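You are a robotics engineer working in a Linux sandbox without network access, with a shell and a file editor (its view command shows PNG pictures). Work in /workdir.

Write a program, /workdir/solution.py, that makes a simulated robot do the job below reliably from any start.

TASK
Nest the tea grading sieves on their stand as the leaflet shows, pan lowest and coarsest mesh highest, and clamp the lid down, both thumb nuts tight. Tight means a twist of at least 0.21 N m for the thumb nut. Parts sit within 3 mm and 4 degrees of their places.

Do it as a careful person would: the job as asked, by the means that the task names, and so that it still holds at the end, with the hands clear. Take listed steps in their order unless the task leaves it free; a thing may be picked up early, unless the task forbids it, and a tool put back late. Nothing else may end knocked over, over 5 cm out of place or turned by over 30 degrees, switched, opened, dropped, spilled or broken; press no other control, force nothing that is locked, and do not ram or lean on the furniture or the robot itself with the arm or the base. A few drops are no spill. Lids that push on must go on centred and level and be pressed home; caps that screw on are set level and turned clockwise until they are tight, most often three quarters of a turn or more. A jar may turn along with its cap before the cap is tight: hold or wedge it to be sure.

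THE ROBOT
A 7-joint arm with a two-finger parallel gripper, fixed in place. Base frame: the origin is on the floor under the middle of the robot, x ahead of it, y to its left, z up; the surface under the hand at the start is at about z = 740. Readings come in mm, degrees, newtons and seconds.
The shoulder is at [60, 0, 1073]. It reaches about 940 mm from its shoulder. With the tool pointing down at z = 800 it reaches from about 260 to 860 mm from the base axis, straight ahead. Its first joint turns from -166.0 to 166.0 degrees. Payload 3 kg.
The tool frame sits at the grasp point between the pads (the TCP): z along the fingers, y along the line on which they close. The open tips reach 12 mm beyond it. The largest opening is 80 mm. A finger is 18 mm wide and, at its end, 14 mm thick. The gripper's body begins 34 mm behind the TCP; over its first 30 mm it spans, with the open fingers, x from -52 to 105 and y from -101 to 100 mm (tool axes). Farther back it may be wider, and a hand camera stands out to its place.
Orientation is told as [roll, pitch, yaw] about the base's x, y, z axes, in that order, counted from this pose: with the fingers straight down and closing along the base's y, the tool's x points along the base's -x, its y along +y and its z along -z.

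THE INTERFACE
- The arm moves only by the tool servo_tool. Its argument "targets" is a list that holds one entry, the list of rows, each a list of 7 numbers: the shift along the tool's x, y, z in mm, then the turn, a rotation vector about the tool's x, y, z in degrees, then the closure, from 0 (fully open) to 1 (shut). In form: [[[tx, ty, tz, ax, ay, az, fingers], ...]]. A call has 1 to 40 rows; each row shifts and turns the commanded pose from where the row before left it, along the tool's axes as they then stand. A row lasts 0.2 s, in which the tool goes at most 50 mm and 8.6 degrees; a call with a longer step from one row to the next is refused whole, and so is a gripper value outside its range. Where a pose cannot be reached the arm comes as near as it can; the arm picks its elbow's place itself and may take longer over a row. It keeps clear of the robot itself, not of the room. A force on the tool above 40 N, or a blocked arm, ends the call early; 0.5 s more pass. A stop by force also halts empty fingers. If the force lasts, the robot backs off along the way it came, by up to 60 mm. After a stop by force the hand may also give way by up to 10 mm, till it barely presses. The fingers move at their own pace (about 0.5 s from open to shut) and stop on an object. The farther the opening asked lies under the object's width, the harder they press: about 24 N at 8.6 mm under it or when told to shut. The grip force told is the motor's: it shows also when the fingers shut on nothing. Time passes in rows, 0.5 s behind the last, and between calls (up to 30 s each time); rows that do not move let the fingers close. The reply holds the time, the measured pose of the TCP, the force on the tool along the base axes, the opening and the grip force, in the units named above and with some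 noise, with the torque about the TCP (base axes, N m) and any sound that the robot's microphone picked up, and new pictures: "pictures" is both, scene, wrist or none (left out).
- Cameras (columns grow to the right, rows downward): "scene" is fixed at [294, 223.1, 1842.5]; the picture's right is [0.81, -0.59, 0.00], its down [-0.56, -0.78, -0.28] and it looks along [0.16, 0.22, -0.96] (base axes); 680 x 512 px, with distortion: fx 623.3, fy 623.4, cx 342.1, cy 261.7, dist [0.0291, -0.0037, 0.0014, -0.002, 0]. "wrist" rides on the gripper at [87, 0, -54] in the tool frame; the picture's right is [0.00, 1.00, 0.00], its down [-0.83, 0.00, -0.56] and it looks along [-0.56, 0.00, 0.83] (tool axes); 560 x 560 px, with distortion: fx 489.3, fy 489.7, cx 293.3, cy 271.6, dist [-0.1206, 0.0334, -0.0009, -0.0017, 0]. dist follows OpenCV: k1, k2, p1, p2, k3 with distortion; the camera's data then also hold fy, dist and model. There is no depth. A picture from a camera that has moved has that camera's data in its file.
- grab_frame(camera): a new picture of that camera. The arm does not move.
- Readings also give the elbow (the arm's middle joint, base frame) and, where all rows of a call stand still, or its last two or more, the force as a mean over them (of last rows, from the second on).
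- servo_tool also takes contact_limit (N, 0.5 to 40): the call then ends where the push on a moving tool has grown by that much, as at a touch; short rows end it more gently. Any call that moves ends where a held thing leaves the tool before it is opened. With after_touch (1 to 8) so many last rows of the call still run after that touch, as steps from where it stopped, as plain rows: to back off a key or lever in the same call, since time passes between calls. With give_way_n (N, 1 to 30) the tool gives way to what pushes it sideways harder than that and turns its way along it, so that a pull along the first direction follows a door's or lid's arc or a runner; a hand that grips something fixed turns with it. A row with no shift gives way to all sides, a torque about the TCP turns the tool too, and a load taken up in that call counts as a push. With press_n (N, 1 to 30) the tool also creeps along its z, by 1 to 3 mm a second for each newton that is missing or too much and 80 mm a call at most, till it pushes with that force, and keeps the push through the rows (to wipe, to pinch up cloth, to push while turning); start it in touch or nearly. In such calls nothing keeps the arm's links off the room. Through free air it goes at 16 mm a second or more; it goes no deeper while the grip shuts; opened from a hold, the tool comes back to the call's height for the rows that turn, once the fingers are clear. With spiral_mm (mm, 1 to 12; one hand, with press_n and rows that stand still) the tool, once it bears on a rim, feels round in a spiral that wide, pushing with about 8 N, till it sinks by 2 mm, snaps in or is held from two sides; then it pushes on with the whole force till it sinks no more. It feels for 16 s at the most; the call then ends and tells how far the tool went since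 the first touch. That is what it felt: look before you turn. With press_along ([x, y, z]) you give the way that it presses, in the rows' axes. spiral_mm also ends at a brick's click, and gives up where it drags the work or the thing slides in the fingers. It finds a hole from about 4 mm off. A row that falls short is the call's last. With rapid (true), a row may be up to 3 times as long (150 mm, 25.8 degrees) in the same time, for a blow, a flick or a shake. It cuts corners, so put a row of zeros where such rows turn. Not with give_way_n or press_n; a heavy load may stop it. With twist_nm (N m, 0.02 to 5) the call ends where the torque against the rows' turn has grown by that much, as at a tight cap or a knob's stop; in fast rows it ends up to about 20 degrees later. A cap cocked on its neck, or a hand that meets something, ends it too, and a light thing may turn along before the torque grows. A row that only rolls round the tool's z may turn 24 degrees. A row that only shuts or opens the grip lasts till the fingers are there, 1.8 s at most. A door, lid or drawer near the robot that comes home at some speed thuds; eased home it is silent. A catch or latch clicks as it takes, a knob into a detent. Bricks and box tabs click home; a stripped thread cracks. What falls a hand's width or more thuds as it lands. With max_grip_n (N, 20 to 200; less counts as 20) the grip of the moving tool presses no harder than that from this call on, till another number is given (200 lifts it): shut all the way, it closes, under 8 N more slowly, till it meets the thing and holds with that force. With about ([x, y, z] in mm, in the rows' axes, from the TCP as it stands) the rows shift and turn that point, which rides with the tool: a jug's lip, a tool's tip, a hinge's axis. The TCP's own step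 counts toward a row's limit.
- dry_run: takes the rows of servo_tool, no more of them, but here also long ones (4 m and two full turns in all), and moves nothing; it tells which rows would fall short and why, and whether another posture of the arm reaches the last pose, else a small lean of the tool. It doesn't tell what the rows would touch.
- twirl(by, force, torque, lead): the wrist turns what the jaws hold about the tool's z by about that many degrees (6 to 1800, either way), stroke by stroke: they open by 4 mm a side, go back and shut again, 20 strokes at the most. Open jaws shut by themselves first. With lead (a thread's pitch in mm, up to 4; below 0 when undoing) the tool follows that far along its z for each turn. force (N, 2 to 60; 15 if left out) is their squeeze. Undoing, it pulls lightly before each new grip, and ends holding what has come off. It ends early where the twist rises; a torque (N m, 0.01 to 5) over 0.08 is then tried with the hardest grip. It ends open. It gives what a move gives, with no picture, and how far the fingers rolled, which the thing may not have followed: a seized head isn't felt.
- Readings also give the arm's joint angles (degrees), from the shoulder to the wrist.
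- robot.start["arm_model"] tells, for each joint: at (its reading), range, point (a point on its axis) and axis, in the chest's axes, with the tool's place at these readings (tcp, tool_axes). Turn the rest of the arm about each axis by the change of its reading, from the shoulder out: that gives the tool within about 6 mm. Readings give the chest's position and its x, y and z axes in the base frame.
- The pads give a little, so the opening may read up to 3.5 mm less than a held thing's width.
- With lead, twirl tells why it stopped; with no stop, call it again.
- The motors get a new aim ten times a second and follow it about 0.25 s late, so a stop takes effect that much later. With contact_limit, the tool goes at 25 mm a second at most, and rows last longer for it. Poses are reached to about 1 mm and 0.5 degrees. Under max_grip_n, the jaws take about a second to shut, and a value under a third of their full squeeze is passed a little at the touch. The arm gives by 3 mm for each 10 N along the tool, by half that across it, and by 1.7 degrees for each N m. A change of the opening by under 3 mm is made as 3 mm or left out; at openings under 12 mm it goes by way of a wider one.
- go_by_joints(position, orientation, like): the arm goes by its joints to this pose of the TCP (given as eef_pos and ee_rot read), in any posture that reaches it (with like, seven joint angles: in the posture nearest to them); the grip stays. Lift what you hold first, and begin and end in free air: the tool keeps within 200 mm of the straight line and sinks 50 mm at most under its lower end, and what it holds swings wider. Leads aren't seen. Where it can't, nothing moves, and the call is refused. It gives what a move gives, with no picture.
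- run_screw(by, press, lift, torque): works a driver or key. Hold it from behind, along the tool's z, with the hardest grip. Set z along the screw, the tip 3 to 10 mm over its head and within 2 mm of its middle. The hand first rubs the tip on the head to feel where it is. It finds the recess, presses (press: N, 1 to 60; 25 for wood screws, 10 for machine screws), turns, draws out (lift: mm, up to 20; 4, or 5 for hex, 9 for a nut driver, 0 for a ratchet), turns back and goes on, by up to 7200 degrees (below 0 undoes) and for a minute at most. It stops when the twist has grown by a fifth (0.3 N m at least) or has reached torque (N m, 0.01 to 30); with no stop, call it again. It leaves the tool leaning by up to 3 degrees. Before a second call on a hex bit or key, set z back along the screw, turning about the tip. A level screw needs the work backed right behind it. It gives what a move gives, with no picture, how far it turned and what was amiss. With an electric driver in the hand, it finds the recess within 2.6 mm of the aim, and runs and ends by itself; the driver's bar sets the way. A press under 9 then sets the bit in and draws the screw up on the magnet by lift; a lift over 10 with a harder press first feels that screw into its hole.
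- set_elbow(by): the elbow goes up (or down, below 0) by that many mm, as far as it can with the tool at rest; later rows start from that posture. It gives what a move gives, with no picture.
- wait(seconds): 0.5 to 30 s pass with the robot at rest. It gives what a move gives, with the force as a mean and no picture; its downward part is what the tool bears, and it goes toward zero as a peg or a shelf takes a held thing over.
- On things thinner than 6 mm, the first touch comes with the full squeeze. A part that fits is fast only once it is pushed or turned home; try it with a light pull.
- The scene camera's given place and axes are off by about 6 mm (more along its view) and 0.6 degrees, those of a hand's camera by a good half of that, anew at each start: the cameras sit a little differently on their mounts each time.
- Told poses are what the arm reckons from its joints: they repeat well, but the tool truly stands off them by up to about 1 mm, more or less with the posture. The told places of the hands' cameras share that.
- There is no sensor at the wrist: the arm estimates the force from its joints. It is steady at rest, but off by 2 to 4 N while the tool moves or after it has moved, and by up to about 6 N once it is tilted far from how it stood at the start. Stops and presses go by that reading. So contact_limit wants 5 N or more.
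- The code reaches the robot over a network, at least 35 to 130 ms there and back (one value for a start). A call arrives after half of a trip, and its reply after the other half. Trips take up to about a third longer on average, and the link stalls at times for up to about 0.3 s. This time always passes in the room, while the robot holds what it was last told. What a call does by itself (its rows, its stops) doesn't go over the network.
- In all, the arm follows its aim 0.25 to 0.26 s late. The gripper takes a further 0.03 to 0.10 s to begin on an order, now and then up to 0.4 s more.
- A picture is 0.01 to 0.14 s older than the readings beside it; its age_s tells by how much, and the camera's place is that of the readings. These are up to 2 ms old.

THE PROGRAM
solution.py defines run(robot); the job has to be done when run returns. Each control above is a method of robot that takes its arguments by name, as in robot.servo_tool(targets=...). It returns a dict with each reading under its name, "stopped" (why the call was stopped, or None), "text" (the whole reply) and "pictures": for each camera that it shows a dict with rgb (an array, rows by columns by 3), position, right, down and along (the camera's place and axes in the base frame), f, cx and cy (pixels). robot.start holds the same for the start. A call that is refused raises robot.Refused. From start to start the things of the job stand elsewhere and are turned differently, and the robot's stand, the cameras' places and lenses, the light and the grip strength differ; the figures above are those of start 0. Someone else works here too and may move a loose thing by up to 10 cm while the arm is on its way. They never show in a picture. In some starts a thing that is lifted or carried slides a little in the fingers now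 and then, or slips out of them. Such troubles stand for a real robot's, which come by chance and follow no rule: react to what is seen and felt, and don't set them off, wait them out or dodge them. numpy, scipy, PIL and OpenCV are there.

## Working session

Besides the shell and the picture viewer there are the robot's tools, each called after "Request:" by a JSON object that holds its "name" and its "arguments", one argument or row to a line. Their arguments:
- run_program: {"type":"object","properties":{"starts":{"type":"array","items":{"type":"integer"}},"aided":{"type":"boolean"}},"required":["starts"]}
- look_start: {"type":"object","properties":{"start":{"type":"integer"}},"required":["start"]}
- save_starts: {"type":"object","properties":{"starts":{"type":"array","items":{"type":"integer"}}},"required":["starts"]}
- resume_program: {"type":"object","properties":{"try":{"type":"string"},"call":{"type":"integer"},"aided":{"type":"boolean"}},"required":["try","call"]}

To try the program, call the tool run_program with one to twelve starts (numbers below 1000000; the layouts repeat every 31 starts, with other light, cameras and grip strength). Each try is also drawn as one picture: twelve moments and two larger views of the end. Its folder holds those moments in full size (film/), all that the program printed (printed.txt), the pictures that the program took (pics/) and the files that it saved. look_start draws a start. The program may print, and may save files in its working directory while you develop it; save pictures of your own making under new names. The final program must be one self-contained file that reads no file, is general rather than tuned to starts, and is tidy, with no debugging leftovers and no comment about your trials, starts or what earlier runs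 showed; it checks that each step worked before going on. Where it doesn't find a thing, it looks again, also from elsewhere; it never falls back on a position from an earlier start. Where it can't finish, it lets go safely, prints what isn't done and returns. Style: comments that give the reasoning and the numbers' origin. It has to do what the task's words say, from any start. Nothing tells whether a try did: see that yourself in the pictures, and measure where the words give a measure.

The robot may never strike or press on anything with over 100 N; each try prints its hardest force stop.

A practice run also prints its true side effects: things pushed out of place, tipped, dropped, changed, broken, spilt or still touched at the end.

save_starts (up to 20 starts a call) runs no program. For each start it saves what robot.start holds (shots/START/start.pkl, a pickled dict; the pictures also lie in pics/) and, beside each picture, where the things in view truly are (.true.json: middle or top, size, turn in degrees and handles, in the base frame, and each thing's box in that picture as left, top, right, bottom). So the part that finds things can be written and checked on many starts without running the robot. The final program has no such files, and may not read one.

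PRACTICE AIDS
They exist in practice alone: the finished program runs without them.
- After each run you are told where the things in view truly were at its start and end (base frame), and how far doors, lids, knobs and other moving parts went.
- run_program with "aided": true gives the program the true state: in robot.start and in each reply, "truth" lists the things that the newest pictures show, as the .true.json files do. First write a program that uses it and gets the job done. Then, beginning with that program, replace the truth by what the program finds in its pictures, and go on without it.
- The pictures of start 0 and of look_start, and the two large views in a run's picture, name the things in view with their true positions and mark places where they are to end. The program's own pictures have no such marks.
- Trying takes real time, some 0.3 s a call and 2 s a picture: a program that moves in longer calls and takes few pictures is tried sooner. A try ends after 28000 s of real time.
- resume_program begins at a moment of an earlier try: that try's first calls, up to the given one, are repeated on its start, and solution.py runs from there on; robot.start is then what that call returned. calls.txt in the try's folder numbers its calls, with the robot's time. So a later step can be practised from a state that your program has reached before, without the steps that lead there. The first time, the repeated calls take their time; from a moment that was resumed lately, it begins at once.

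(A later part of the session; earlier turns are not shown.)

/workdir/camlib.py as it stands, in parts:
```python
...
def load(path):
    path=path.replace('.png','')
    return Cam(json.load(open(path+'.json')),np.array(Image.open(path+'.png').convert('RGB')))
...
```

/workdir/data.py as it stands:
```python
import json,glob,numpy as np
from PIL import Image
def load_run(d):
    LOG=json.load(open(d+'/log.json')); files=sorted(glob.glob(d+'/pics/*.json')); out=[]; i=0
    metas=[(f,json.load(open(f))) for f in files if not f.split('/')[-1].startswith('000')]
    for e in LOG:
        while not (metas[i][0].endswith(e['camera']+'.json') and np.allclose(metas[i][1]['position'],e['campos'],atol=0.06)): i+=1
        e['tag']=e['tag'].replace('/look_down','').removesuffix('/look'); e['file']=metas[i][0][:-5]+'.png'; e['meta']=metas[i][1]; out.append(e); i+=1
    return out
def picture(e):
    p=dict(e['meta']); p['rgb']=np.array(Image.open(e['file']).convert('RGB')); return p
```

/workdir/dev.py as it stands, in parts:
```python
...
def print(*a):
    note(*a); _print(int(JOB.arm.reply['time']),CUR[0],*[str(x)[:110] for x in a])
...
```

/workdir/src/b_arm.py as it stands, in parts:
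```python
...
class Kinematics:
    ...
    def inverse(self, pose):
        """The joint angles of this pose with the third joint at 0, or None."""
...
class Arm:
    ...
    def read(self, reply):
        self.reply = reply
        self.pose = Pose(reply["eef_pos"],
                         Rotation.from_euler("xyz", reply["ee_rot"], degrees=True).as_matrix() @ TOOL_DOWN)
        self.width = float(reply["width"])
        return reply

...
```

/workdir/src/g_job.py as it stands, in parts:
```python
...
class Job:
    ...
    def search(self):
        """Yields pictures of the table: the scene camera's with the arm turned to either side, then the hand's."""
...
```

```bash
cd /workdir; cat runs/017_start58/calls.txt | head -4; head -5 runs/017_start58/detail.txt; cat > t_park.py <<'E'
from off import *
exec(open('src/g_job.py').read())
class R: pass
for s in range(31):
    st=pickle.load(open(f'shots/{s}/start.pkl','rb')); r=R(); r.start=st; j=Job(r); out=[]
    j.travel=lambda p:out.append(j.arm.kin.inverse(p).round().tolist()); j.eyes.look_down=lambda:None
    g=j.search(); next(g); next(g)
    print(s,st['eef_pos'],st['ee_rot'],np.round(st['joint angles']),out[0],out[1][0])
print(j.arm.kin.limits)
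E
python t_park.py
```

```text
1 1.2 s servo_tool
    1.2 Trouble: it found no way there; nothing moved
    1.2 Trouble: it found no way there; nothing moved
    1.2 Trouble: it found no way there; nothing moved
    1.2 Trouble: it found no way there; nothing moved
    1.2 Trouble: it found no way there; nothing moved
0 [64.6, 545.3, 1038.2] [-0.1, 0.0, -0.1] [ 89.   2.   1. 122.   0.  57.  90.] [109.0, -32.0, 0.0, 141.0, 0.0, 71.0, 0.0] -11.0
1 [475.4, 97.6, 1035.3] [0.0, -0.1, 0.1] [ 13. -18.   0. 144.   0.  54.  13.] [68.0, -32.0, 0.0, 141.0, -0.0, 71.0, 0.0] -52.0
2 [432.8, -218.9, 1034.6] [0.0, 0.0, 0.0] [ 15. -24. -43. 142. -19.  57. -15.] [20.0, -32.0, 0.0, 141.0, -0.0, 71.0, -0.0] -100.0
3 [133.3, 518.3, 1039.4] [0.0, 0.0, 0.0] [ 81.  -2.   1. 126.   0.  56.  82.] [113.0, -32.0, 0.0, 141.0, -0.0, 71.0, -0.0] -7.0
4 [521.8, 62.5, 1015.1] [0.0, 0.0, 0.0] [  8. -10.   0. 139.   0.  51.   8.] [23.0, -32.0, 0.0, 141.0, 0.0, 71.0, -0.0] -117.0
5 [449.7, -61.5, 1008.4] [0.0, 0.0, 0.0] [ -8. -22.  -1. 152.  -1.  50.  -8.] [-56.0, -32.0, 0.0, 141.0, 0.0, 71.0, 0.0] 84.0
6 [423.5, 28.9, 1012.4] [0.0, 0.0, 0.0] [  4. -28.   1. 156.   0.  52.   4.] [-87.0, -32.0, 0.0, 141.0, 0.0, 71.0, -0.0] 93.0
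7 [511.2, -0.5, 1101.2] [0.0, -0.1, 0.0] [  0. -18.  -0. 134.   0.  64.   0.] [46.0, -32.0, 0.0, 141.0, 0.0, 71.0, 0.0] -94.0
8 [354.8, 331.2, 1071.7] [-0.1, 0.1, -0.1] [ 47. -18.   1. 138.   0.  60.  48.] [102.0, -32.0, 0.0, 141.0, -0.0, 71.0, -0.0] -18.0
9 [430.1, -212.8, 1037.9] [-0.1, 0.1, 0.2] [  4. -22. -32. 143. -14.  56. -19.] [-72.0, -32.0, 0.0, 141.0, -0.0, 71.0, 0.0] 88.0
10 [484.8, 9.4, 999.6] [0.0, 0.0, 0.0] [  1. -16.   0. 147.   0.  48.   1.] [-18.0, -32.0, 0.0, 141.0, 0.0, 71.0, 0.0] 102.0
11 [223.8, -313.2, 1080.0] [0.0, 0.0, 0.0] [-59. -36.  -3. 151.  -2.  64. -61.] [-76.0, -32.0, 0.0, 141.0, -0.0, 71.0, 0.0] 44.0
12 [527.3, -80.3, 1051.7] [-0.1, 0.1, 0.2] [  5. -12. -14. 134.  -4.  57.  -7.] [-30.0, -32.0, 0.0, 141.0, -0.0, 71.0, 0.0] 110.0
13 [489.5, -47.5, 1002.2] [0.0, -0.1, 0.2] [ -3. -15.  -4. 146.  -1.  49.  -6.] [42.0, -32.0, 0.0, 141.0, -0.0, 71.0, -0.0] -98.0
14 [415.7, -55.9, 1048.3] [0.0, 0.0, 0.0] [ -7. -32.  -2. 154.  -1.  59.  -8.] [-45.0, -32.0, 0.0, 141.0, 0.0, 71.0, 0.0] 95.0
15 [265.7, 423.8, 1031.1] [0.0, 0.0, 0.0] [ 64. -10.   0. 137.   0.  54.  64.] [97.0, -32.0, 0.0, 141.0, 0.0, 71.0, 0.0] -43.0
16 [205.4, 342.0, 1059.3] [0.1, 0.0, -0.2] [ 66. -31.   1. 151.   1.  60.  66.] [89.0, -32.0, 0.0, 141.0, 0.0, 71.0, 0.0] -31.0
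17 [381.1, 300.5, 1027.7] [0.1, 0.0, 0.0] [ 43. -16.   0. 142.   0.  53.  43.] [102.0, -32.0, 0.0, 141.0, -0.0, 71.0, 0.0] -18.0
18 [396.9, -17.2, 1063.1] [0.0, 0.0, 0.0] [ -1. -38.  -2. 155.  -1.  63.  -2.] [-18.0, -32.0, 0.0, 141.0, 0.0, 71.0, -0.0] 102.0
19 [334.9, 448.9, 1067.4] [0.0, 0.0, 0.1] [ 58.  -3.   0. 123.   0.  60.  58.] [78.0, -32.0, 0.0, 141.0, 0.0, 71.0, -0.0] -62.0
20 [204.6, 318.5, 1070.6] [0.1, 0.0, 0.0] [ 65. -36.   1. 153.   0.  63.  65.] [109.0, -32.0, 0.0, 141.0, 0.0, 71.0, 0.0] -11.0
21 [419.3, 244.6, 1057.3] [0.0, -0.1, 0.0] [ 32. -19.   2. 141.   1.  58.  34.] [60.0, -32.0, 0.0, 141.0, 0.0, 71.0, -0.0] -80.0
22 [285.9, 411.8, 995.3] [0.0, 0.0, -0.1] [ 61.  -8.   0. 139.   0.  48.  61.] [104.0, -32.0, 0.0, 141.0, -0.0, 71.0, -0.0] -16.0
23 [443.1, 164.7, 991.8] [0.0, 0.0, 0.0] [ 23. -16.   1. 149.   0.  47.  23.] [65.0, -32.0, 0.0, 141.0, -0.0, 71.0, -0.0] -55.0
24 [467.1, 130.8, 1030.8] [0.0, 0.0, 0.0] [ 17. -18.   1. 144.   0.  54.  18.] [48.0, -32.0, 0.0, 141.0, -0.0, 71.0, 0.0] -112.0
25 [484.1, 30.9, 1020.3] [0.0, 0.0, -0.1] [  3. -17.   1. 146.   0.  52.   4.] [-10.0, -32.0, 0.0, 141.0, 0.0, 71.0, -0.0] 130.0
26 [397.5, -278.0, 1011.1] [0.0, 0.0, 0.0] [  9. -21. -48. 143. -20.  53. -24.] [-55.0, -32.0, 0.0, 141.0, 0.0, 71.0, 0.0] 85.0
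27 [286.9, 470.5, 1079.3] [0.0, 0.0, 0.1] [ 63.  -5.   2. 123.   0.  62.  64.] [112.0, -32.0, 0.0, 141.0, 0.0, 71.0, -0.0] -8.0
28 [398.5, 100.1, 1079.8] [0.0, 0.0, 0.0] [ 16. -36.   0. 151.   0.  64.  16.] [56.0, -32.0, 0.0, 141.0, -0.0, 71.0, -0.0] -84.0
29 [480.7, -52.5, 1036.2] [0.0, 0.0, -0.1] [ -5. -19.  -2. 144.  -1.  55.  -6.] [-46.0, -32.0, 0.0, 141.0, -0.0, 71.0, -0.0] 94.0
30 [328.1, 453.7, 1089.2] [0.0, -0.1, 0.0] [ 59.  -4.   0. 121.   0.  63.  59.] [113.0, -32.0, 0.0, 141.0, -0.0, 71.0, -0.0] -87.0
[[-164.  164.]
 [ -99.   99.]
 [-164.  164.]
 [   6.  174.]
 [-164.  164.]
 [ -33.  179.]
 [-209.  119.]]
```

```bash
cd /workdir && ls && wc -l src/*.py && cat src/a_base.py src/b_arm.py
```

```text
TODO.txt
b1.txt
b2.txt
build.py
bundle.py
cal.pkl
cal1.0.pkl
cal2.2.pkl
camlib.py
data.py
dbg.py
dbg1.py
dbg2.py
dbg3.py
dev.py
dev_stub.py
e1.py
e2.py
e3.py
e4.py
e5.py
e6.py
e7.py
e_fit_tags.bak
ed.py
g_job_old.bak
lib0.py
lib1.py
off.py
offplan.py
pics
runs
sheet.py
shots
solution.py
src
st1.py
start0
summary.py
t_17.py
t_17b.py
t_cal.py
t_col.py
t_det.py
t_eyes.py
t_fp.py
t_hue.py
t_leaf.py
t_leaf2.py
t_obs.py
t_park.py
t_post.py
t_prof.py
t_show.py
t_stand.py
t_w.py
t_wrist.py
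tr.py
v
  142 src/a_base.py
  176 src/b_arm.py
  293 src/c_plan.py
  235 src/d_see.py
  181 src/e_fit.py
  217 src/f_eyes.py
  329 src/g_job.py
 1573 total
"""Nest the tea sieves on their stand, put the lid and the clamp bar on, and tighten both thumb nuts.

Lengths are in mm, angles in degrees and forces in N, in the base frame unless a name says otherwise.
"""
import itertools

import cv2
import numpy as np
from scipy.spatial.transform import Rotation

# ----------------------------------------------------------------------------------------------
# The kit. Sizes are those of the parts, measured in close pictures; heights count from a part's foot.
# ----------------------------------------------------------------------------------------------
TABLE = 740.0                                # the work surface, as the robot's description gives it
# The leaflet's order. The bands read 1, 1.4, 2, 2.8 and 4 mm, so the coarsest mesh ends highest.
STACK = ("pan", "blue sieve", "green sieve", "yellow sieve", "orange sieve", "red sieve", "lid")
RING_RADIUS, RING_INSIDE, RING_HEIGHT, RIM_BEVEL = 52.0, 48.6, 32.0, 2.0
SKIRT = 8.0                                  # the narrower foot that enters the ring below
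PITCH = RING_HEIGHT - SKIRT                  # what each nested ring adds to the stack
WALL_RADIUS = (RING_RADIUS + RING_INSIDE) / 2
OUTER_BAND, INNER_BAND = (11.0, 27.0), (17.0, 26.0)    # the heights of a sieve's coloured bands
LID_PLATE, LID_HEIGHT, KNOB_RADIUS = 11.0, 27.0, 20.8
BAR_LENGTH, BAR_WIDTH, BAR_HEIGHT, BAR_HOLE = 196.0, 28.0, 10.0, 5.3
REST_LENGTH, REST_WIDTH, REST_HEIGHT = 100.0, 40.0, 13.0
NUT_RADIUS, NUT_BOSS, NUT_HEIGHT, NUT_HOLE = 16.0, 6.4, 17.0, 4.3
PLATE_LENGTH, PLATE_WIDTH, PLATE_HEIGHT = 210.0, 136.0, 16.0
POST_OFFSET, POST_RADIUS, POST_SHOULDER = 80.0, 7.5, 188.0
SEAT_RADIUS, SEAT_TOP = 55.8, 23.0           # the ring on the plate that takes the pan
STUD_RADIUS, STUD_TIP, STUD_TOP, THREAD_PITCH = 4.0, 2.8, 219.0, 1.25
LEAFLET_WIDTH, LEAFLET_LENGTH, LEAFLET_LEAN = 422.0, 300.0, 60.0

UP = np.array([0.0, 0.0, 1.0])
TOOL_DOWN = np.diag([-1.0, 1.0, -1.0])       # the tool's axes at roll = pitch = yaw = 0


class Trouble(Exception):
    """A step did not work out; the caller may look again and repeat it."""


# ----------------------------------------------------------------------------------------------
# Geometry
# ----------------------------------------------------------------------------------------------
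def turn(axis, angle):
    return Rotation.from_rotvec(np.asarray(axis, float) * angle, degrees=True).as_matrix()


def unit(vector):
    return vector / np.linalg.norm(vector)


def heading(angle):
    return np.array([np.cos(np.radians(angle)), np.sin(np.radians(angle)), 0.0])


def bearing(vector):
    return float(np.degrees(np.arctan2(vector[1], vector[0])))


def wrap(angle, period=360.0):
    return (angle + period / 2) % period - period / 2


def gap(a, b):
    """The distance between two points as seen from above."""
    return float(np.hypot(a[0] - b[0], a[1] - b[1]))


def at_height(point, z):
    return np.array([point[0], point[1], z], float)


def circle(radius, z, count=36):
    a = np.linspace(0, 2 * np.pi, count, endpoint=False)
    return np.c_[radius * np.cos(a), radius * np.sin(a), np.full(count, float(z))]


def grid(*axes):
    return np.stack(np.meshgrid(*axes, indexing="ij"), -1).reshape(-1, len(axes)).astype(float)


class Pose:
    """A place p and axes R (columns). `a @ b` is b, given in a's frame, in a's parent frame."""

    def __init__(self, p, R=None):
        self.p = np.array(p, float)
        self.R = np.eye(3) if R is None else np.array(R, float)

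    def __matmul__(self, other):
        return Pose(self.p + self.R @ other.p, self.R @ other.R)

    def inverse(self):
        return Pose(-self.R.T @ self.p, self.R.T)

    def apply(self, points):
        return np.asarray(points, float) @ self.R.T + self.p

    def local(self, points):
        return (np.asarray(points, float) - self.p) @ self.R

    def shifted(self, by):
        return Pose(self.p + by, self.R)

    def at(self, z):
        return Pose(at_height(self.p, z), self.R)

    def nudged(self, six):
        """Shifted by six[:3] and turned by the rotation vector six[3:], both in its own axes."""
        return self @ Pose(six[:3], turn(six[3:], 1.0))

    def angle_to(self, other):
        return float(np.degrees(Rotation.from_matrix(self.R.T @ other.R).magnitude()))

    def towards(self, other, share):
        vector = Rotation.from_matrix(self.R.T @ other.R).as_rotvec(degrees=True)
        return Pose(self.p + share * (other.p - self.p), self.R @ turn(vector, share))

    @property
    def yaw(self):
        """The turn about the vertical, for a part and for the tool alike."""
        return bearing(self.R[:, 1]) - 90.0

    @property
    def tilt(self):
        return float(np.degrees(np.arccos(min(1.0, abs(self.R[2, 2])))))


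def upright(point, yaw=0.0):
    return Pose(point, turn(UP, yaw))


def tool_down(point, yaw):
    return Pose(point, turn(UP, yaw) @ TOOL_DOWN)


def steps(poses, shift, angle):
    """The poses that cut the way through `poses` into steps of at most this shift and angle."""
    out = []
    for a, b in zip(poses, poses[1:]):
        count = int(np.ceil(max(np.linalg.norm(b.p - a.p) / shift, a.angle_to(b) / angle, 1e-6)))
        out += [a.towards(b, (i + 1) / count) for i in range(count)]
    return out


# ----------------------------------------------------------------------------------------------
# The arm
# ----------------------------------------------------------------------------------------------
class Kinematics:
    """The arm's chain as robot.start describes it, always solved with the elbow straight up."""

    def __init__(self, start):
        model = start["arm_model"]
        chest = Pose(start["chest position"], np.array(start["chest axes"]).T)
        self.zero = np.array(model["at"], float)
        self.limits = np.array(model["range"], float)
        self.points = chest.apply(model["point"])
        self.axes = np.array(model["axis"]) @ chest.R.T
        self.axes /= np.linalg.norm(self.axes, axis=1)[:, None]
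        self.tool = chest @ Pose(model["tcp"], Rotation.from_matrix(np.array(model["tool_axes"]).T).as_matrix())
        self.shoulder = self.points[1]

    def forward(self, angles):
        """The tool's pose, and a point on each joint's axis with that axis."""
        turns = Rotation.from_rotvec(self.axes * (angles - self.zero)[:, None], degrees=True).as_matrix()
        R, p = np.eye(3), np.zeros(3)
        points, axes = np.empty((7, 3)), np.empty((7, 3))
        for i in range(7):
            points[i], axes[i] = R @ self.points[i] + p, R @ self.axes[i]
            R = R @ turns[i]
            p = points[i] - R @ self.points[i]
        return Pose(p, R) @ self.tool, points, axes

    def azimuth(self, point):
        return bearing(point - self.shoulder)

    def wrist(self, pose):
        """The wrist's centre, and the way from there along the forearm.

        The centre lies 210 mm up the tool, then 88 mm square to that towards the elbow. The elbow is 327 mm
        from the shoulder and 393 mm from the wrist, and the forearm's axis passes it 12 degrees higher.
        """
        top, axis = pose.p - 210.0 * pose.R[:, 2], pose.R[:, 2]
        forearm = unit(at_height(self.shoulder - top, 0.0))
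        for _ in range(1 if pose.tilt < 3.0 else 4):
            back = self.shoulder - top - 88.0 * unit(forearm - (forearm @ axis) * axis)
            length = np.linalg.norm(back)
            rise = np.arccos(np.clip((length ** 2 + 393.0 ** 2 - 327.0 ** 2) / (2 * length * 393.0), -1, 1)) + np.radians(12.0)
            forearm = np.cos(rise) * back / length + np.sin(rise) * unit(UP - back[2] * back / length ** 2)
        return self.shoulder - back, forearm

    def stretch(self, pose):
        """From the shoulder to the wrist's centre: 719 mm with the arm straight."""
        return float(np.linalg.norm(self.wrist(pose)[0] - self.shoulder))

    def roll(self, pose):
        """About what the last joint reads at this pose."""
        middle = self.limits[6].mean()
        return middle + wrap(-bearing(pose.local(self.wrist(pose)[0])) - middle)

    def within_reach(self, pose):
        """A quick test. Under 225 mm of stretch the elbow is folded to its stop."""
        return 225.0 < self.stretch(pose) < 712.0 and abs(self.roll(pose) - self.limits[6].mean()) < 156.0

    def inverse(self, pose):
        """The joint angles of this pose with the third joint at 0, or None."""
        angles = np.array([self.azimuth(pose.p), 25.0, 0.0, 115.0, 0.0, 40.0, self.roll(pose)])
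        free = [0, 1, 3, 4, 5, 6]
        for _ in range(40):
            tool, points, axes = self.forward(angles)
            # 300 mm of shift weigh as much as one radian of turn.
            error = np.r_[(pose.p - tool.p) / 300.0, Rotation.from_matrix(pose.R @ tool.R.T).as_rotvec()]
            if np.linalg.norm(error) < 1e-3:
                inside = (angles > self.limits[:, 0] + 2).all() and (angles < self.limits[:, 1] - 2).all()
                return angles if inside else None
            J = np.vstack([np.cross(axes, tool.p - points).T / 300.0, axes.T])[:, free]
            step = np.degrees(np.linalg.solve(J.T @ J + 1e-4 * np.eye(6), J.T @ error))
            angles[free] += step * min(1.0, 20.0 / np.abs(step).max())
        return None


class Arm:
    """Moves by absolute poses. servo_tool takes steps from the commanded pose, so that is kept as `aim`."""

    SPEED = 110.0    # mm/s. The stop by force comes 0.25 s late; at this pace a collision stays under 100 N.
    TOUCH = 6.0      # N. The force reading wanders by up to 4 N while the tool moves.
    PUSH = 10.0      # N. Enough to slide a nut over the chamfer of its stud.
    TORQUE = 0.35    # N m. Tight is 0.21, and the torque read from the joints is good to about 0.1.

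    def __init__(self, robot):
        self.robot = robot
        self.kin = Kinematics(robot.start)
        self.closure = 0.0
        self.read(robot.start)
        self.aim = self.pose

    def read(self, reply):
        self.reply = reply
        self.pose = Pose(reply["eef_pos"],
                         Rotation.from_euler("xyz", reply["ee_rot"], degrees=True).as_matrix() @ TOOL_DOWN)
        self.width = float(reply["width"])
        return reply

    def miss(self, goal):
        return float(np.linalg.norm(self.pose.p - goal.p))

    def send(self, poses, **options):
        """One servo_tool call, a row for each pose. Returns why it stopped, or None."""
        rows = []
        for a, b in zip([self.aim] + poses, poses):
            step = a.inverse() @ b
            vector = Rotation.from_matrix(step.R).as_rotvec(degrees=True)
            rows.append([float(v) for v in (*step.p, *vector, self.closure)])
        stopped = self.read(self.robot.servo_tool(targets=[rows], **options))["stopped"]
        # A stop, a press or a row that falls short leaves the commanded pose where the tool is.
        lost = stopped or "press_n" in options or self.miss(poses[-1]) > 3.0 or self.pose.angle_to(poses[-1]) > 1.5
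        self.aim = self.pose if lost else poses[-1]
        return stopped

    def move(self, *goals, speed=SPEED, wary=False):
        """Straight lines through free air; raises Trouble where the tool does not arrive.

        A wary move is slow and ends at a light touch.
        """
        poses = steps([self.aim, *goals], 4.0 if wary else speed * 0.2, 8.0)
        for first in range(0, len(poses), 40):
            part = poses[first:first + 40]
            stopped = self.send(part, **({"contact_limit": self.PUSH} if wary else {}))
            if stopped:
                raise Trouble(stopped)
            if self.miss(part[-1]) > 8.0:
                raise Trouble("the arm fell short of a pose")

    def settle(self, goal, tolerance=0.45):
        """Move, then take out what friction in the joints has left over (up to 1 mm)."""
        self.move(goal, speed=60.0)
        for _ in range(3):
            if gap(self.pose.p, goal.p) < tolerance and self.pose.angle_to(goal) < 0.4:
                break
            share = self.pose.towards(goal, 0.8)
            self.move(self.aim @ (self.pose.inverse() @ share))

    def feel(self, by, force=TOUCH):
        """Shift slowly and stop at a touch. Returns whether there was one."""
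        stopped = self.send(steps([self.aim, self.aim.shifted(by)], 3.0, 8.0)[:40], contact_limit=force)
        if stopped and "force" not in stopped:
            raise Trouble(stopped)
        return bool(stopped)

    def ease_in(self):
        """Press down and feel round until what the hand holds sinks into its place."""
        if not self.send([self.aim] * 5, press_n=8, spiral_mm=4, press_along=(-self.aim.R[2]).tolist()):
            # Only a stop sets the commanded pose back to the measured one; it may be several mm off now.
            self.jump(self.pose, self.reply["joint angles"])

    def jump(self, goal, like=None):
        """Go by the joints, high over the work. This also puts the elbow back up: it wanders in servo rows."""
        angles = self.kin.inverse(goal) if like is None else np.array(like)
        if angles is None:
            raise Trouble("a pose is out of reach")
        rpy = Rotation.from_matrix(goal.R @ TOOL_DOWN).as_euler("xyz", degrees=True)
        try:
            reply = self.robot.go_by_joints(position=goal.p.tolist(), orientation=rpy.tolist(), like=angles.tolist())
        except self.robot.Refused as refusal:
            raise Trouble(str(refusal))
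        self.read(reply)
        self.aim = goal if self.miss(goal) < 3.0 else self.pose
        if reply["stopped"] or self.miss(goal) > 8.0:
            raise Trouble(reply["stopped"] or "the arm fell short of a pose")

    def jaws(self, opening):
        self.closure = float(np.clip(1.0 - opening / 80.0, 0.0, 1.0))
        self.send([self.aim] * 2)

    def twirl(self, angle):
        """Turn the nut between the fingers, clockwise from above. Returns whether the full torque was reached."""
        reply = self.read(self.robot.twirl(by=angle, force=25, torque=self.TORQUE, lead=np.sign(angle) * THREAD_PITCH))
        self.aim = self.pose
        return "torque asked for" in (reply["stopped"] or "")
```

```bash
cd /workdir && cat src/g_job.py
```

```text
# ----------------------------------------------------------------------------------------------
# The job
# ----------------------------------------------------------------------------------------------
# What the opening reads with each kind in the jaws; the pads give by up to 3.5 mm.
HELD_WIDTH = {"pan": (1.0, 7.0), "sieve": (1.0, 7.0), "lid": (37.0, 45.0), "bar": (24.0, 31.0), "nut": (27.0, 34.0)}
# How far each kind goes down over the rim or the studs below it. A nut slips on this far before its thread takes.
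ENTRY = {"pan": SEAT_TOP - PLATE_HEIGHT, "sieve": SKIRT, "lid": SKIRT, "bar": STUD_TOP - POST_SHOULDER, "nut": 13.5}
HOVER = 16.0            # room under a carried part, which may slide down by half of that on the way
MIDDLE_ROLL = -45.0     # the middle of the last joint's range
NUT_OPENING = 44.0


class Job:
    def __init__(self, robot):
        self.robot = robot
        self.arm = Arm(robot)
        self.room = Room(self.arm.kin)
        self.eyes = Eyes(robot, self.arm, self.room)
        self.load = self.grip = None    # the part in the hand, and how it is held
        self.nuts = {}                  # the nuts that are on their studs, by side

    # ---- getting about -----------------------------------------------------------------------
    def rise(self):
        if self.arm.aim.p[2] < HIGH - 3.0:
            self.arm.move(*self.room.column(self.arm.aim)[1:])

    def travel(self, goal):
        self.rise()
        self.arm.jump(goal)

    def rolled(self, point, roll):
        """The upright tool at this point with the last joint at this angle."""
        return tool_down(point, self.arm.kin.azimuth(np.asarray(point, float)) - roll)

    def look_at(self, point, roll):
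        """Bring a point into the middle of the hand's picture; the camera looks past the tool's axis."""
        pose = self.rolled(point, roll)
        self.travel(self.room.above(pose.shifted(pose.R[:, 0] * 0.25 * (HIGH - point[2])), HIGH))
        return self.eyes.look()

    # ---- finding things ----------------------------------------------------------------------
    def search(self):
        """Yields pictures of the table: the scene camera's with the arm turned to either side, then the hand's."""
        kin, view = self.arm.kin, View(self.robot.start["pictures"]["scene"])
        along = view.pose.R[:, 2]
        middle = view.pose.p + along * (TABLE - view.pose.p[2]) / along[2]
        middle = middle if self.room.stand is None else self.room.stand.p
        work = WORK_AREA[np.linalg.norm(WORK_AREA - middle, axis=1) < 520.0]

        def beside(swing, distance, z):
            return at_height(kin.shoulder + distance * heading(np.clip(kin.azimuth(middle) + swing, -135, 135)), z)

        def hidden(pose):
            view.open[:] = 1
            view.hide(arm_spheres(kin, kin.inverse(pose)))
            away = abs(kin.azimuth(pose.p) - kin.azimuth(self.arm.pose.p))
            return np.isnan(view.read(view.open, view.project(work))).mean() + 1e-4 * away

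        parkings = [min((self.rolled(beside(side * swing, 380.0, HIGH + 60.0), 0.0) for swing in (60, 80, 100)),
                        key=hidden) for side in (-1, 1)]
        for pose in sorted(parkings, key=hidden):
            self.travel(pose)
            yield self.eyes.look_down()
        # The hand's picture takes in about 400 mm of the table, so these overlap.
        for swing, distance in itertools.product((0, 25, -25, 50, -50, 75, -75), (720.0, 440.0)):
            yield self.look_at(beside(swing, distance, TABLE), 90.0 if swing > 0 else -90.0)

    def survey(self):
        """Find the stand, measure it from six sides, and note what lies about."""
        self.room.stand = next((pose for pose in map(self.eyes.spot_stand, self.search()) if pose), None)
        if self.room.stand is None:
            raise Trouble("the stand was not found")
        views = []
        for roll, back in ((90, 110), (90, 0), (0, 0), (-90, 0), (-180, 0), (0, 130)):
            pose = self.rolled(self.room.stand.p, roll)
            self.travel(self.room.above(pose.shifted(pose.R[:, 0] * back), HIGH + 20.0))
            views.append(self.eyes.look())
        self.eyes.calibrate(views)
        self.eyes.take_stock(self.eyes.scene)
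        for view in views:
            self.eyes.observe(view)

    def confirm(self, guess, name):
        """Look at a believed part from both sides. Returns the part of this name if it is there."""
        for roll in (90.0, -90.0):
            view = self.look_at(guess.pose.p, roll)
            # One that was left on the stand is not in the table's plane, where the search by colour looks.
            if (guess.pose.p[2] > TABLE + PLATE_HEIGHT - 2.0
                    and self.eyes.locate(guess, view, LOOSE, grid([-14, 0, 14], [-14, 0, 14], [6]))):
                return guess
            for part in self.eyes.observe(view):
                if part.name == name and gap(part.pose.p, guess.pose.p) < 60.0:
                    return part
            if guess not in self.room.parts:
                return None
        self.room.parts.remove(guess)
        return None

    def find(self, name):
        pictures = self.search()
        for _ in range(40):
            guess = self.eyes.guess(name)
            if guess is not None:
                part = self.confirm(guess, name)
                if part is not None:
                    return part
                continue
            view = next(pictures, None)
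            if view is None:
                break
            self.eyes.take_stock(view)
        raise Trouble(f"the {name} was not found")

    # ---- handling ----------------------------------------------------------------------------
    def grips(self, part, offsets=(42, 36, 48, 30)):
        if part.kind == "bar":
            return self.room.bar_grips(part, offsets)
        if part.kind == "lid":
            return self.room.round_grips(part, LID_HEIGHT - 2.0, 62.0, MIDDLE_ROLL)
        if part.kind == "nut":
            return self.room.round_grips(part, NUT_HEIGHT - 1.0, NUT_OPENING, MIDDLE_ROLL)
        return self.room.ring_grips(part)

    def holds(self, part):
        self.arm.jaws(0.0)
        least, most = HELD_WIDTH[part.kind]
        return least < self.arm.width < most

    def pick(self, part, **choices):
        """Take a part that has just been found, and lift it clear of its neighbours."""
        arm, room = self.arm, self.room
        # The boxes and balls are a few mm larger than what they stand for, so at a pinch they may overlap.
        grip = room.best(self.grips(part, **choices), room.cloud(part), needed=-4.0)
        if grip is None:
            raise Trouble(f"there is no room to grip the {part.name}")
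        planned, tight = part.pose, grip.room < TIGHT
        way = room.column(grip.pose)
        self.travel(way[-1])
        arm.jaws(grip.opening)
        # It may be moved while the hand is on its way, so it is looked at again from 140 and from 40 mm.
        for leg in (way[:2:-1], way[2:0:-1]):
            change = part.pose @ planned.inverse()
            arm.move(*[change @ pose for pose in leg], wary=tight)
            view = self.eyes.look()
            self.eyes.cover_posts(view)
            if part.shown(view) > 0.35 and (not self.eyes.locate(part, view) or gap(part.pose.p, planned.p) > 7.0):
                raise Trouble(f"the {part.name} has moved")
        goal = part.pose @ planned.inverse() @ grip.pose
        arm.move(goal.shifted(UP * 30.0), wary=tight)
        arm.settle(goal.shifted(UP * 24.0))
        if arm.feel(-UP * 24.0) and arm.pose.p[2] > goal.p[2] + 3.0:
            raise Trouble(f"the fingers met something beside the {part.name}")
        if not self.holds(part):
            arm.jaws(grip.opening)
            raise Trouble(f"the {part.name} is not in the jaws")
        grip.held = grip.held.shifted([0.0, 0.0, arm.pose.p[2] - goal.p[2]])
        self.load, self.grip = part, grip
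        arm.move(*room.column(goal)[1:4] if tight else [room.above(goal, goal.p[2] + 44.0)], speed=60.0, wary=tight)
        grip.held = self.eyes.in_hand(part, grip.held)

    def bring(self, foot, height, roll=None):
        """Carry the load to this height over a foot. Returns the pose that it will have on that foot."""
        arm, room, part, grip = self.arm, self.room, self.load, self.grip
        roll = arm.kin.roll(arm.aim) if roll is None else roll
        hover = room.best(room.placings(part, grip.held, foot.shifted(UP * height), roll, grip.opening),
                          room.cloud(part))
        if hover is None:
            raise Trouble(f"there is no room to put the {part.name} down")
        arm.move(*room.carry(arm.aim, hover.pose, part, grip.held, arm.width)[1:])
        return upright(foot.p, (hover.pose @ grip.held).yaw)

    def insert(self, foot, roll=None):
        """Let the load down onto its foot by touch. Where it stands on a rim or a stud, it feels its way in."""
        arm, grip, drop = self.arm, self.grip, ENTRY[self.load.kind] + HOVER
        place = self.bring(foot, drop, roll)
        for _ in range(3):
            grip.held = self.eyes.in_hand(self.load, grip.held)
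            goal = place @ grip.held.inverse()
            arm.settle(goal.shifted(UP * drop))
            arm.feel(-UP * (drop + 4.0), arm.PUSH if self.load.kind == "nut" else arm.TOUCH)
            if arm.pose.p[2] > goal.p[2] + 3.0:
                arm.ease_in()
            if arm.pose.p[2] < goal.p[2] + 3.0:
                return self.release()
            arm.move(arm.aim.at(goal.p[2] + drop), speed=40.0)
        raise Trouble(f"the {self.load.name} does not go home")

    def release(self):
        self.load.pose = self.arm.pose @ self.grip.held
        self.load = None
        self.arm.jaws(self.grip.opening)

    def let_down(self):
        """Lower the load until it stands on whatever is under it, and let go."""
        for _ in range(4):
            room = (self.arm.aim @ self.grip.held).p[2] - TABLE + 4.0
            if room < 1.0 or self.arm.feel(-UP * room):
                break
        self.release()

    def set_aside(self):
        """Put the load on a bare spot of the table, well away from the stand."""
        self.bring(self.eyes.bare_spot(self.load, self.arm.aim @ self.grip.held), HOVER + 8.0)
        self.let_down()

    def seated(self, part, foot):
        """Whether a part is within the task's 3 mm and 4 degrees of its foot."""
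        return np.linalg.norm(part.pose.p - foot.p) < 3.0 and part.pose.tilt < 4.0

    # ---- the steps ---------------------------------------------------------------------------
    def clear_bar(self):
        """The bar may lie so near the stand that the hand could not get at it beside the finished stack."""
        bar = self.find("bar")
        if gap(bar.pose.p, self.room.stand.p) < 250.0:
            self.pick(bar, offsets=(0, 15, -15, 30, -30, 50, -50, 70, -70))
            self.set_aside()

    def assemble(self, name, foot, roll=None):
        """Put a part on its foot and see that it sits there. Returns the part."""
        part = self.find(name)
        if not self.seated(part, foot):
            self.pick(part)
            if part.kind == "nut" and self.grip.held.tilt > 6.0:
                raise Trouble("the nut could only be had with a leaning hand, and needs a new grip")
            self.insert(foot, roll)
            self.arm.move(self.arm.aim.shifted(UP * (70.0 if part.kind == "nut" else 130.0)))
            if not (self.eyes.locate(part, self.eyes.look(), LOOSE, [(0, 0, 0), (0, 0, 6)]) and self.seated(part, foot)):
                raise Trouble(f"the {name} is not seated")
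        part.placed = True
        return part

    def stack(self, level):
        self.assemble(STACK[level], self.room.seat(level))

    def fit_bar(self):
        self.assemble("bar", self.room.stand.shifted(UP * POST_SHOULDER))

    def fit_nut(self, side):
        self.nuts[side] = self.assemble("nut", self.room.stud(side).shifted(-UP * ENTRY["nut"]), MIDDLE_ROLL)

    def tighten(self, side):
        """Run a nut down its stud, two turns at a time, until it stands on the bar and takes the full torque."""
        arm, nut, stud = self.arm, self.nuts[side], self.room.stud(side)
        home = TABLE + POST_SHOULDER + BAR_HEIGHT

        def around(lift=0.0):
            # The tips stay 4 mm over the nut's foot, and so clear of the bar.
            return self.rolled(at_height(stud.p, max(nut.pose.p[2], home) + NUT_HEIGHT - 1.0 + lift), MIDDLE_ROLL)

        def height():
            arm.jaws(NUT_OPENING)
            if not self.eyes.locate(nut, self.eyes.look(), ON_STUD, grid([0], [0], [0, -3])):
                raise Trouble("a nut is not on its stud")
            return nut.pose.p[2] - home

        self.travel(self.room.above(around(), HIGH))
        arm.jaws(NUT_OPENING)
        arm.move(around(30.0))
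        if arm.feel(-UP * 30.0):
            raise Trouble("the fingers met something beside a nut")
        before = height()
        for _ in range(8):
            arm.settle(around())
            tight = arm.twirl(720)
            after = height()
            if tight and after < 2.0:
                return
            if tight and after > before - 0.5:
                # It binds above the bar, so it is eased back by half a turn.
                arm.twirl(-180)
                after = height()
            before = after
        raise Trouble("a nut does not come tight")

    # ---- troubles ----------------------------------------------------------------------------
    def empty_hand(self):
        """Set down what the hand still holds. What has slipped out is sought where it will have come down."""
        part = self.load
        if part is not None and self.holds(part):
            try:
                self.set_aside()
            except Trouble:
                if self.holds(part):
                    self.let_down()
        if self.load is not None:
            self.release()
            below = [other for other in self.room.parts if other.placed and other.overlaps(part)]
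            top = max([other.pose.p[2] + PITCH for other in below], default=TABLE)
            on_plate = (np.abs(self.room.stand.local(part.pose.p)[:2]) < [PLATE_WIDTH / 2, PLATE_LENGTH / 2]).all()
            part.pose = upright(at_height(part.pose.p, max(top, TABLE + PLATE_HEIGHT * on_plate)), part.pose.yaw)

    def persist(self, step, *arguments):
        """Do a step; after a trouble, clear the hand, check the stand and begin the step anew."""
        for attempt in range(8):
            try:
                if attempt and self.eyes.calibrated:
                    self.empty_hand()
                    self.eyes.follow_stand(self.look_at(self.room.stand.p + UP * 100.0, 0.0))
                return step(*arguments)
            except Trouble as trouble:
                print(f"Trouble: {trouble}")
        return False

    def plan(self):
        """The leaflet's steps, each with its words. The first nut is tried again once the second pulls too."""
        sides = ((-1, "right"), (1, "left"))
        return ([("find the stand", self.survey), ("lay the bar ready", self.clear_bar)]
                + [(f"nest the {name}", self.stack, level) for level, name in enumerate(STACK)]
                + [("put the bar on", self.fit_bar)]
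                + [(f"put the {word} nut on", self.fit_nut, side) for side, word in sides]
                + [(f"tighten the {word} nut", self.tighten, side) for side, word in sides]
                + [("check the right nut", self.tighten, -1)])

    def withdraw(self):
        try:
            self.empty_hand()
            self.rise()
        except Trouble as trouble:
            print(f"The hand could not withdraw: {trouble}")


def run(robot):
    job = Job(robot)
    left = job.plan()
    while left and job.persist(*left[0][1:]) is not False:
        left.pop(0)
    job.withdraw()
    print("Not done: " + ", ".join(step[0] for step in left) if left else "The sieves are nested and both nuts are tight.")
```

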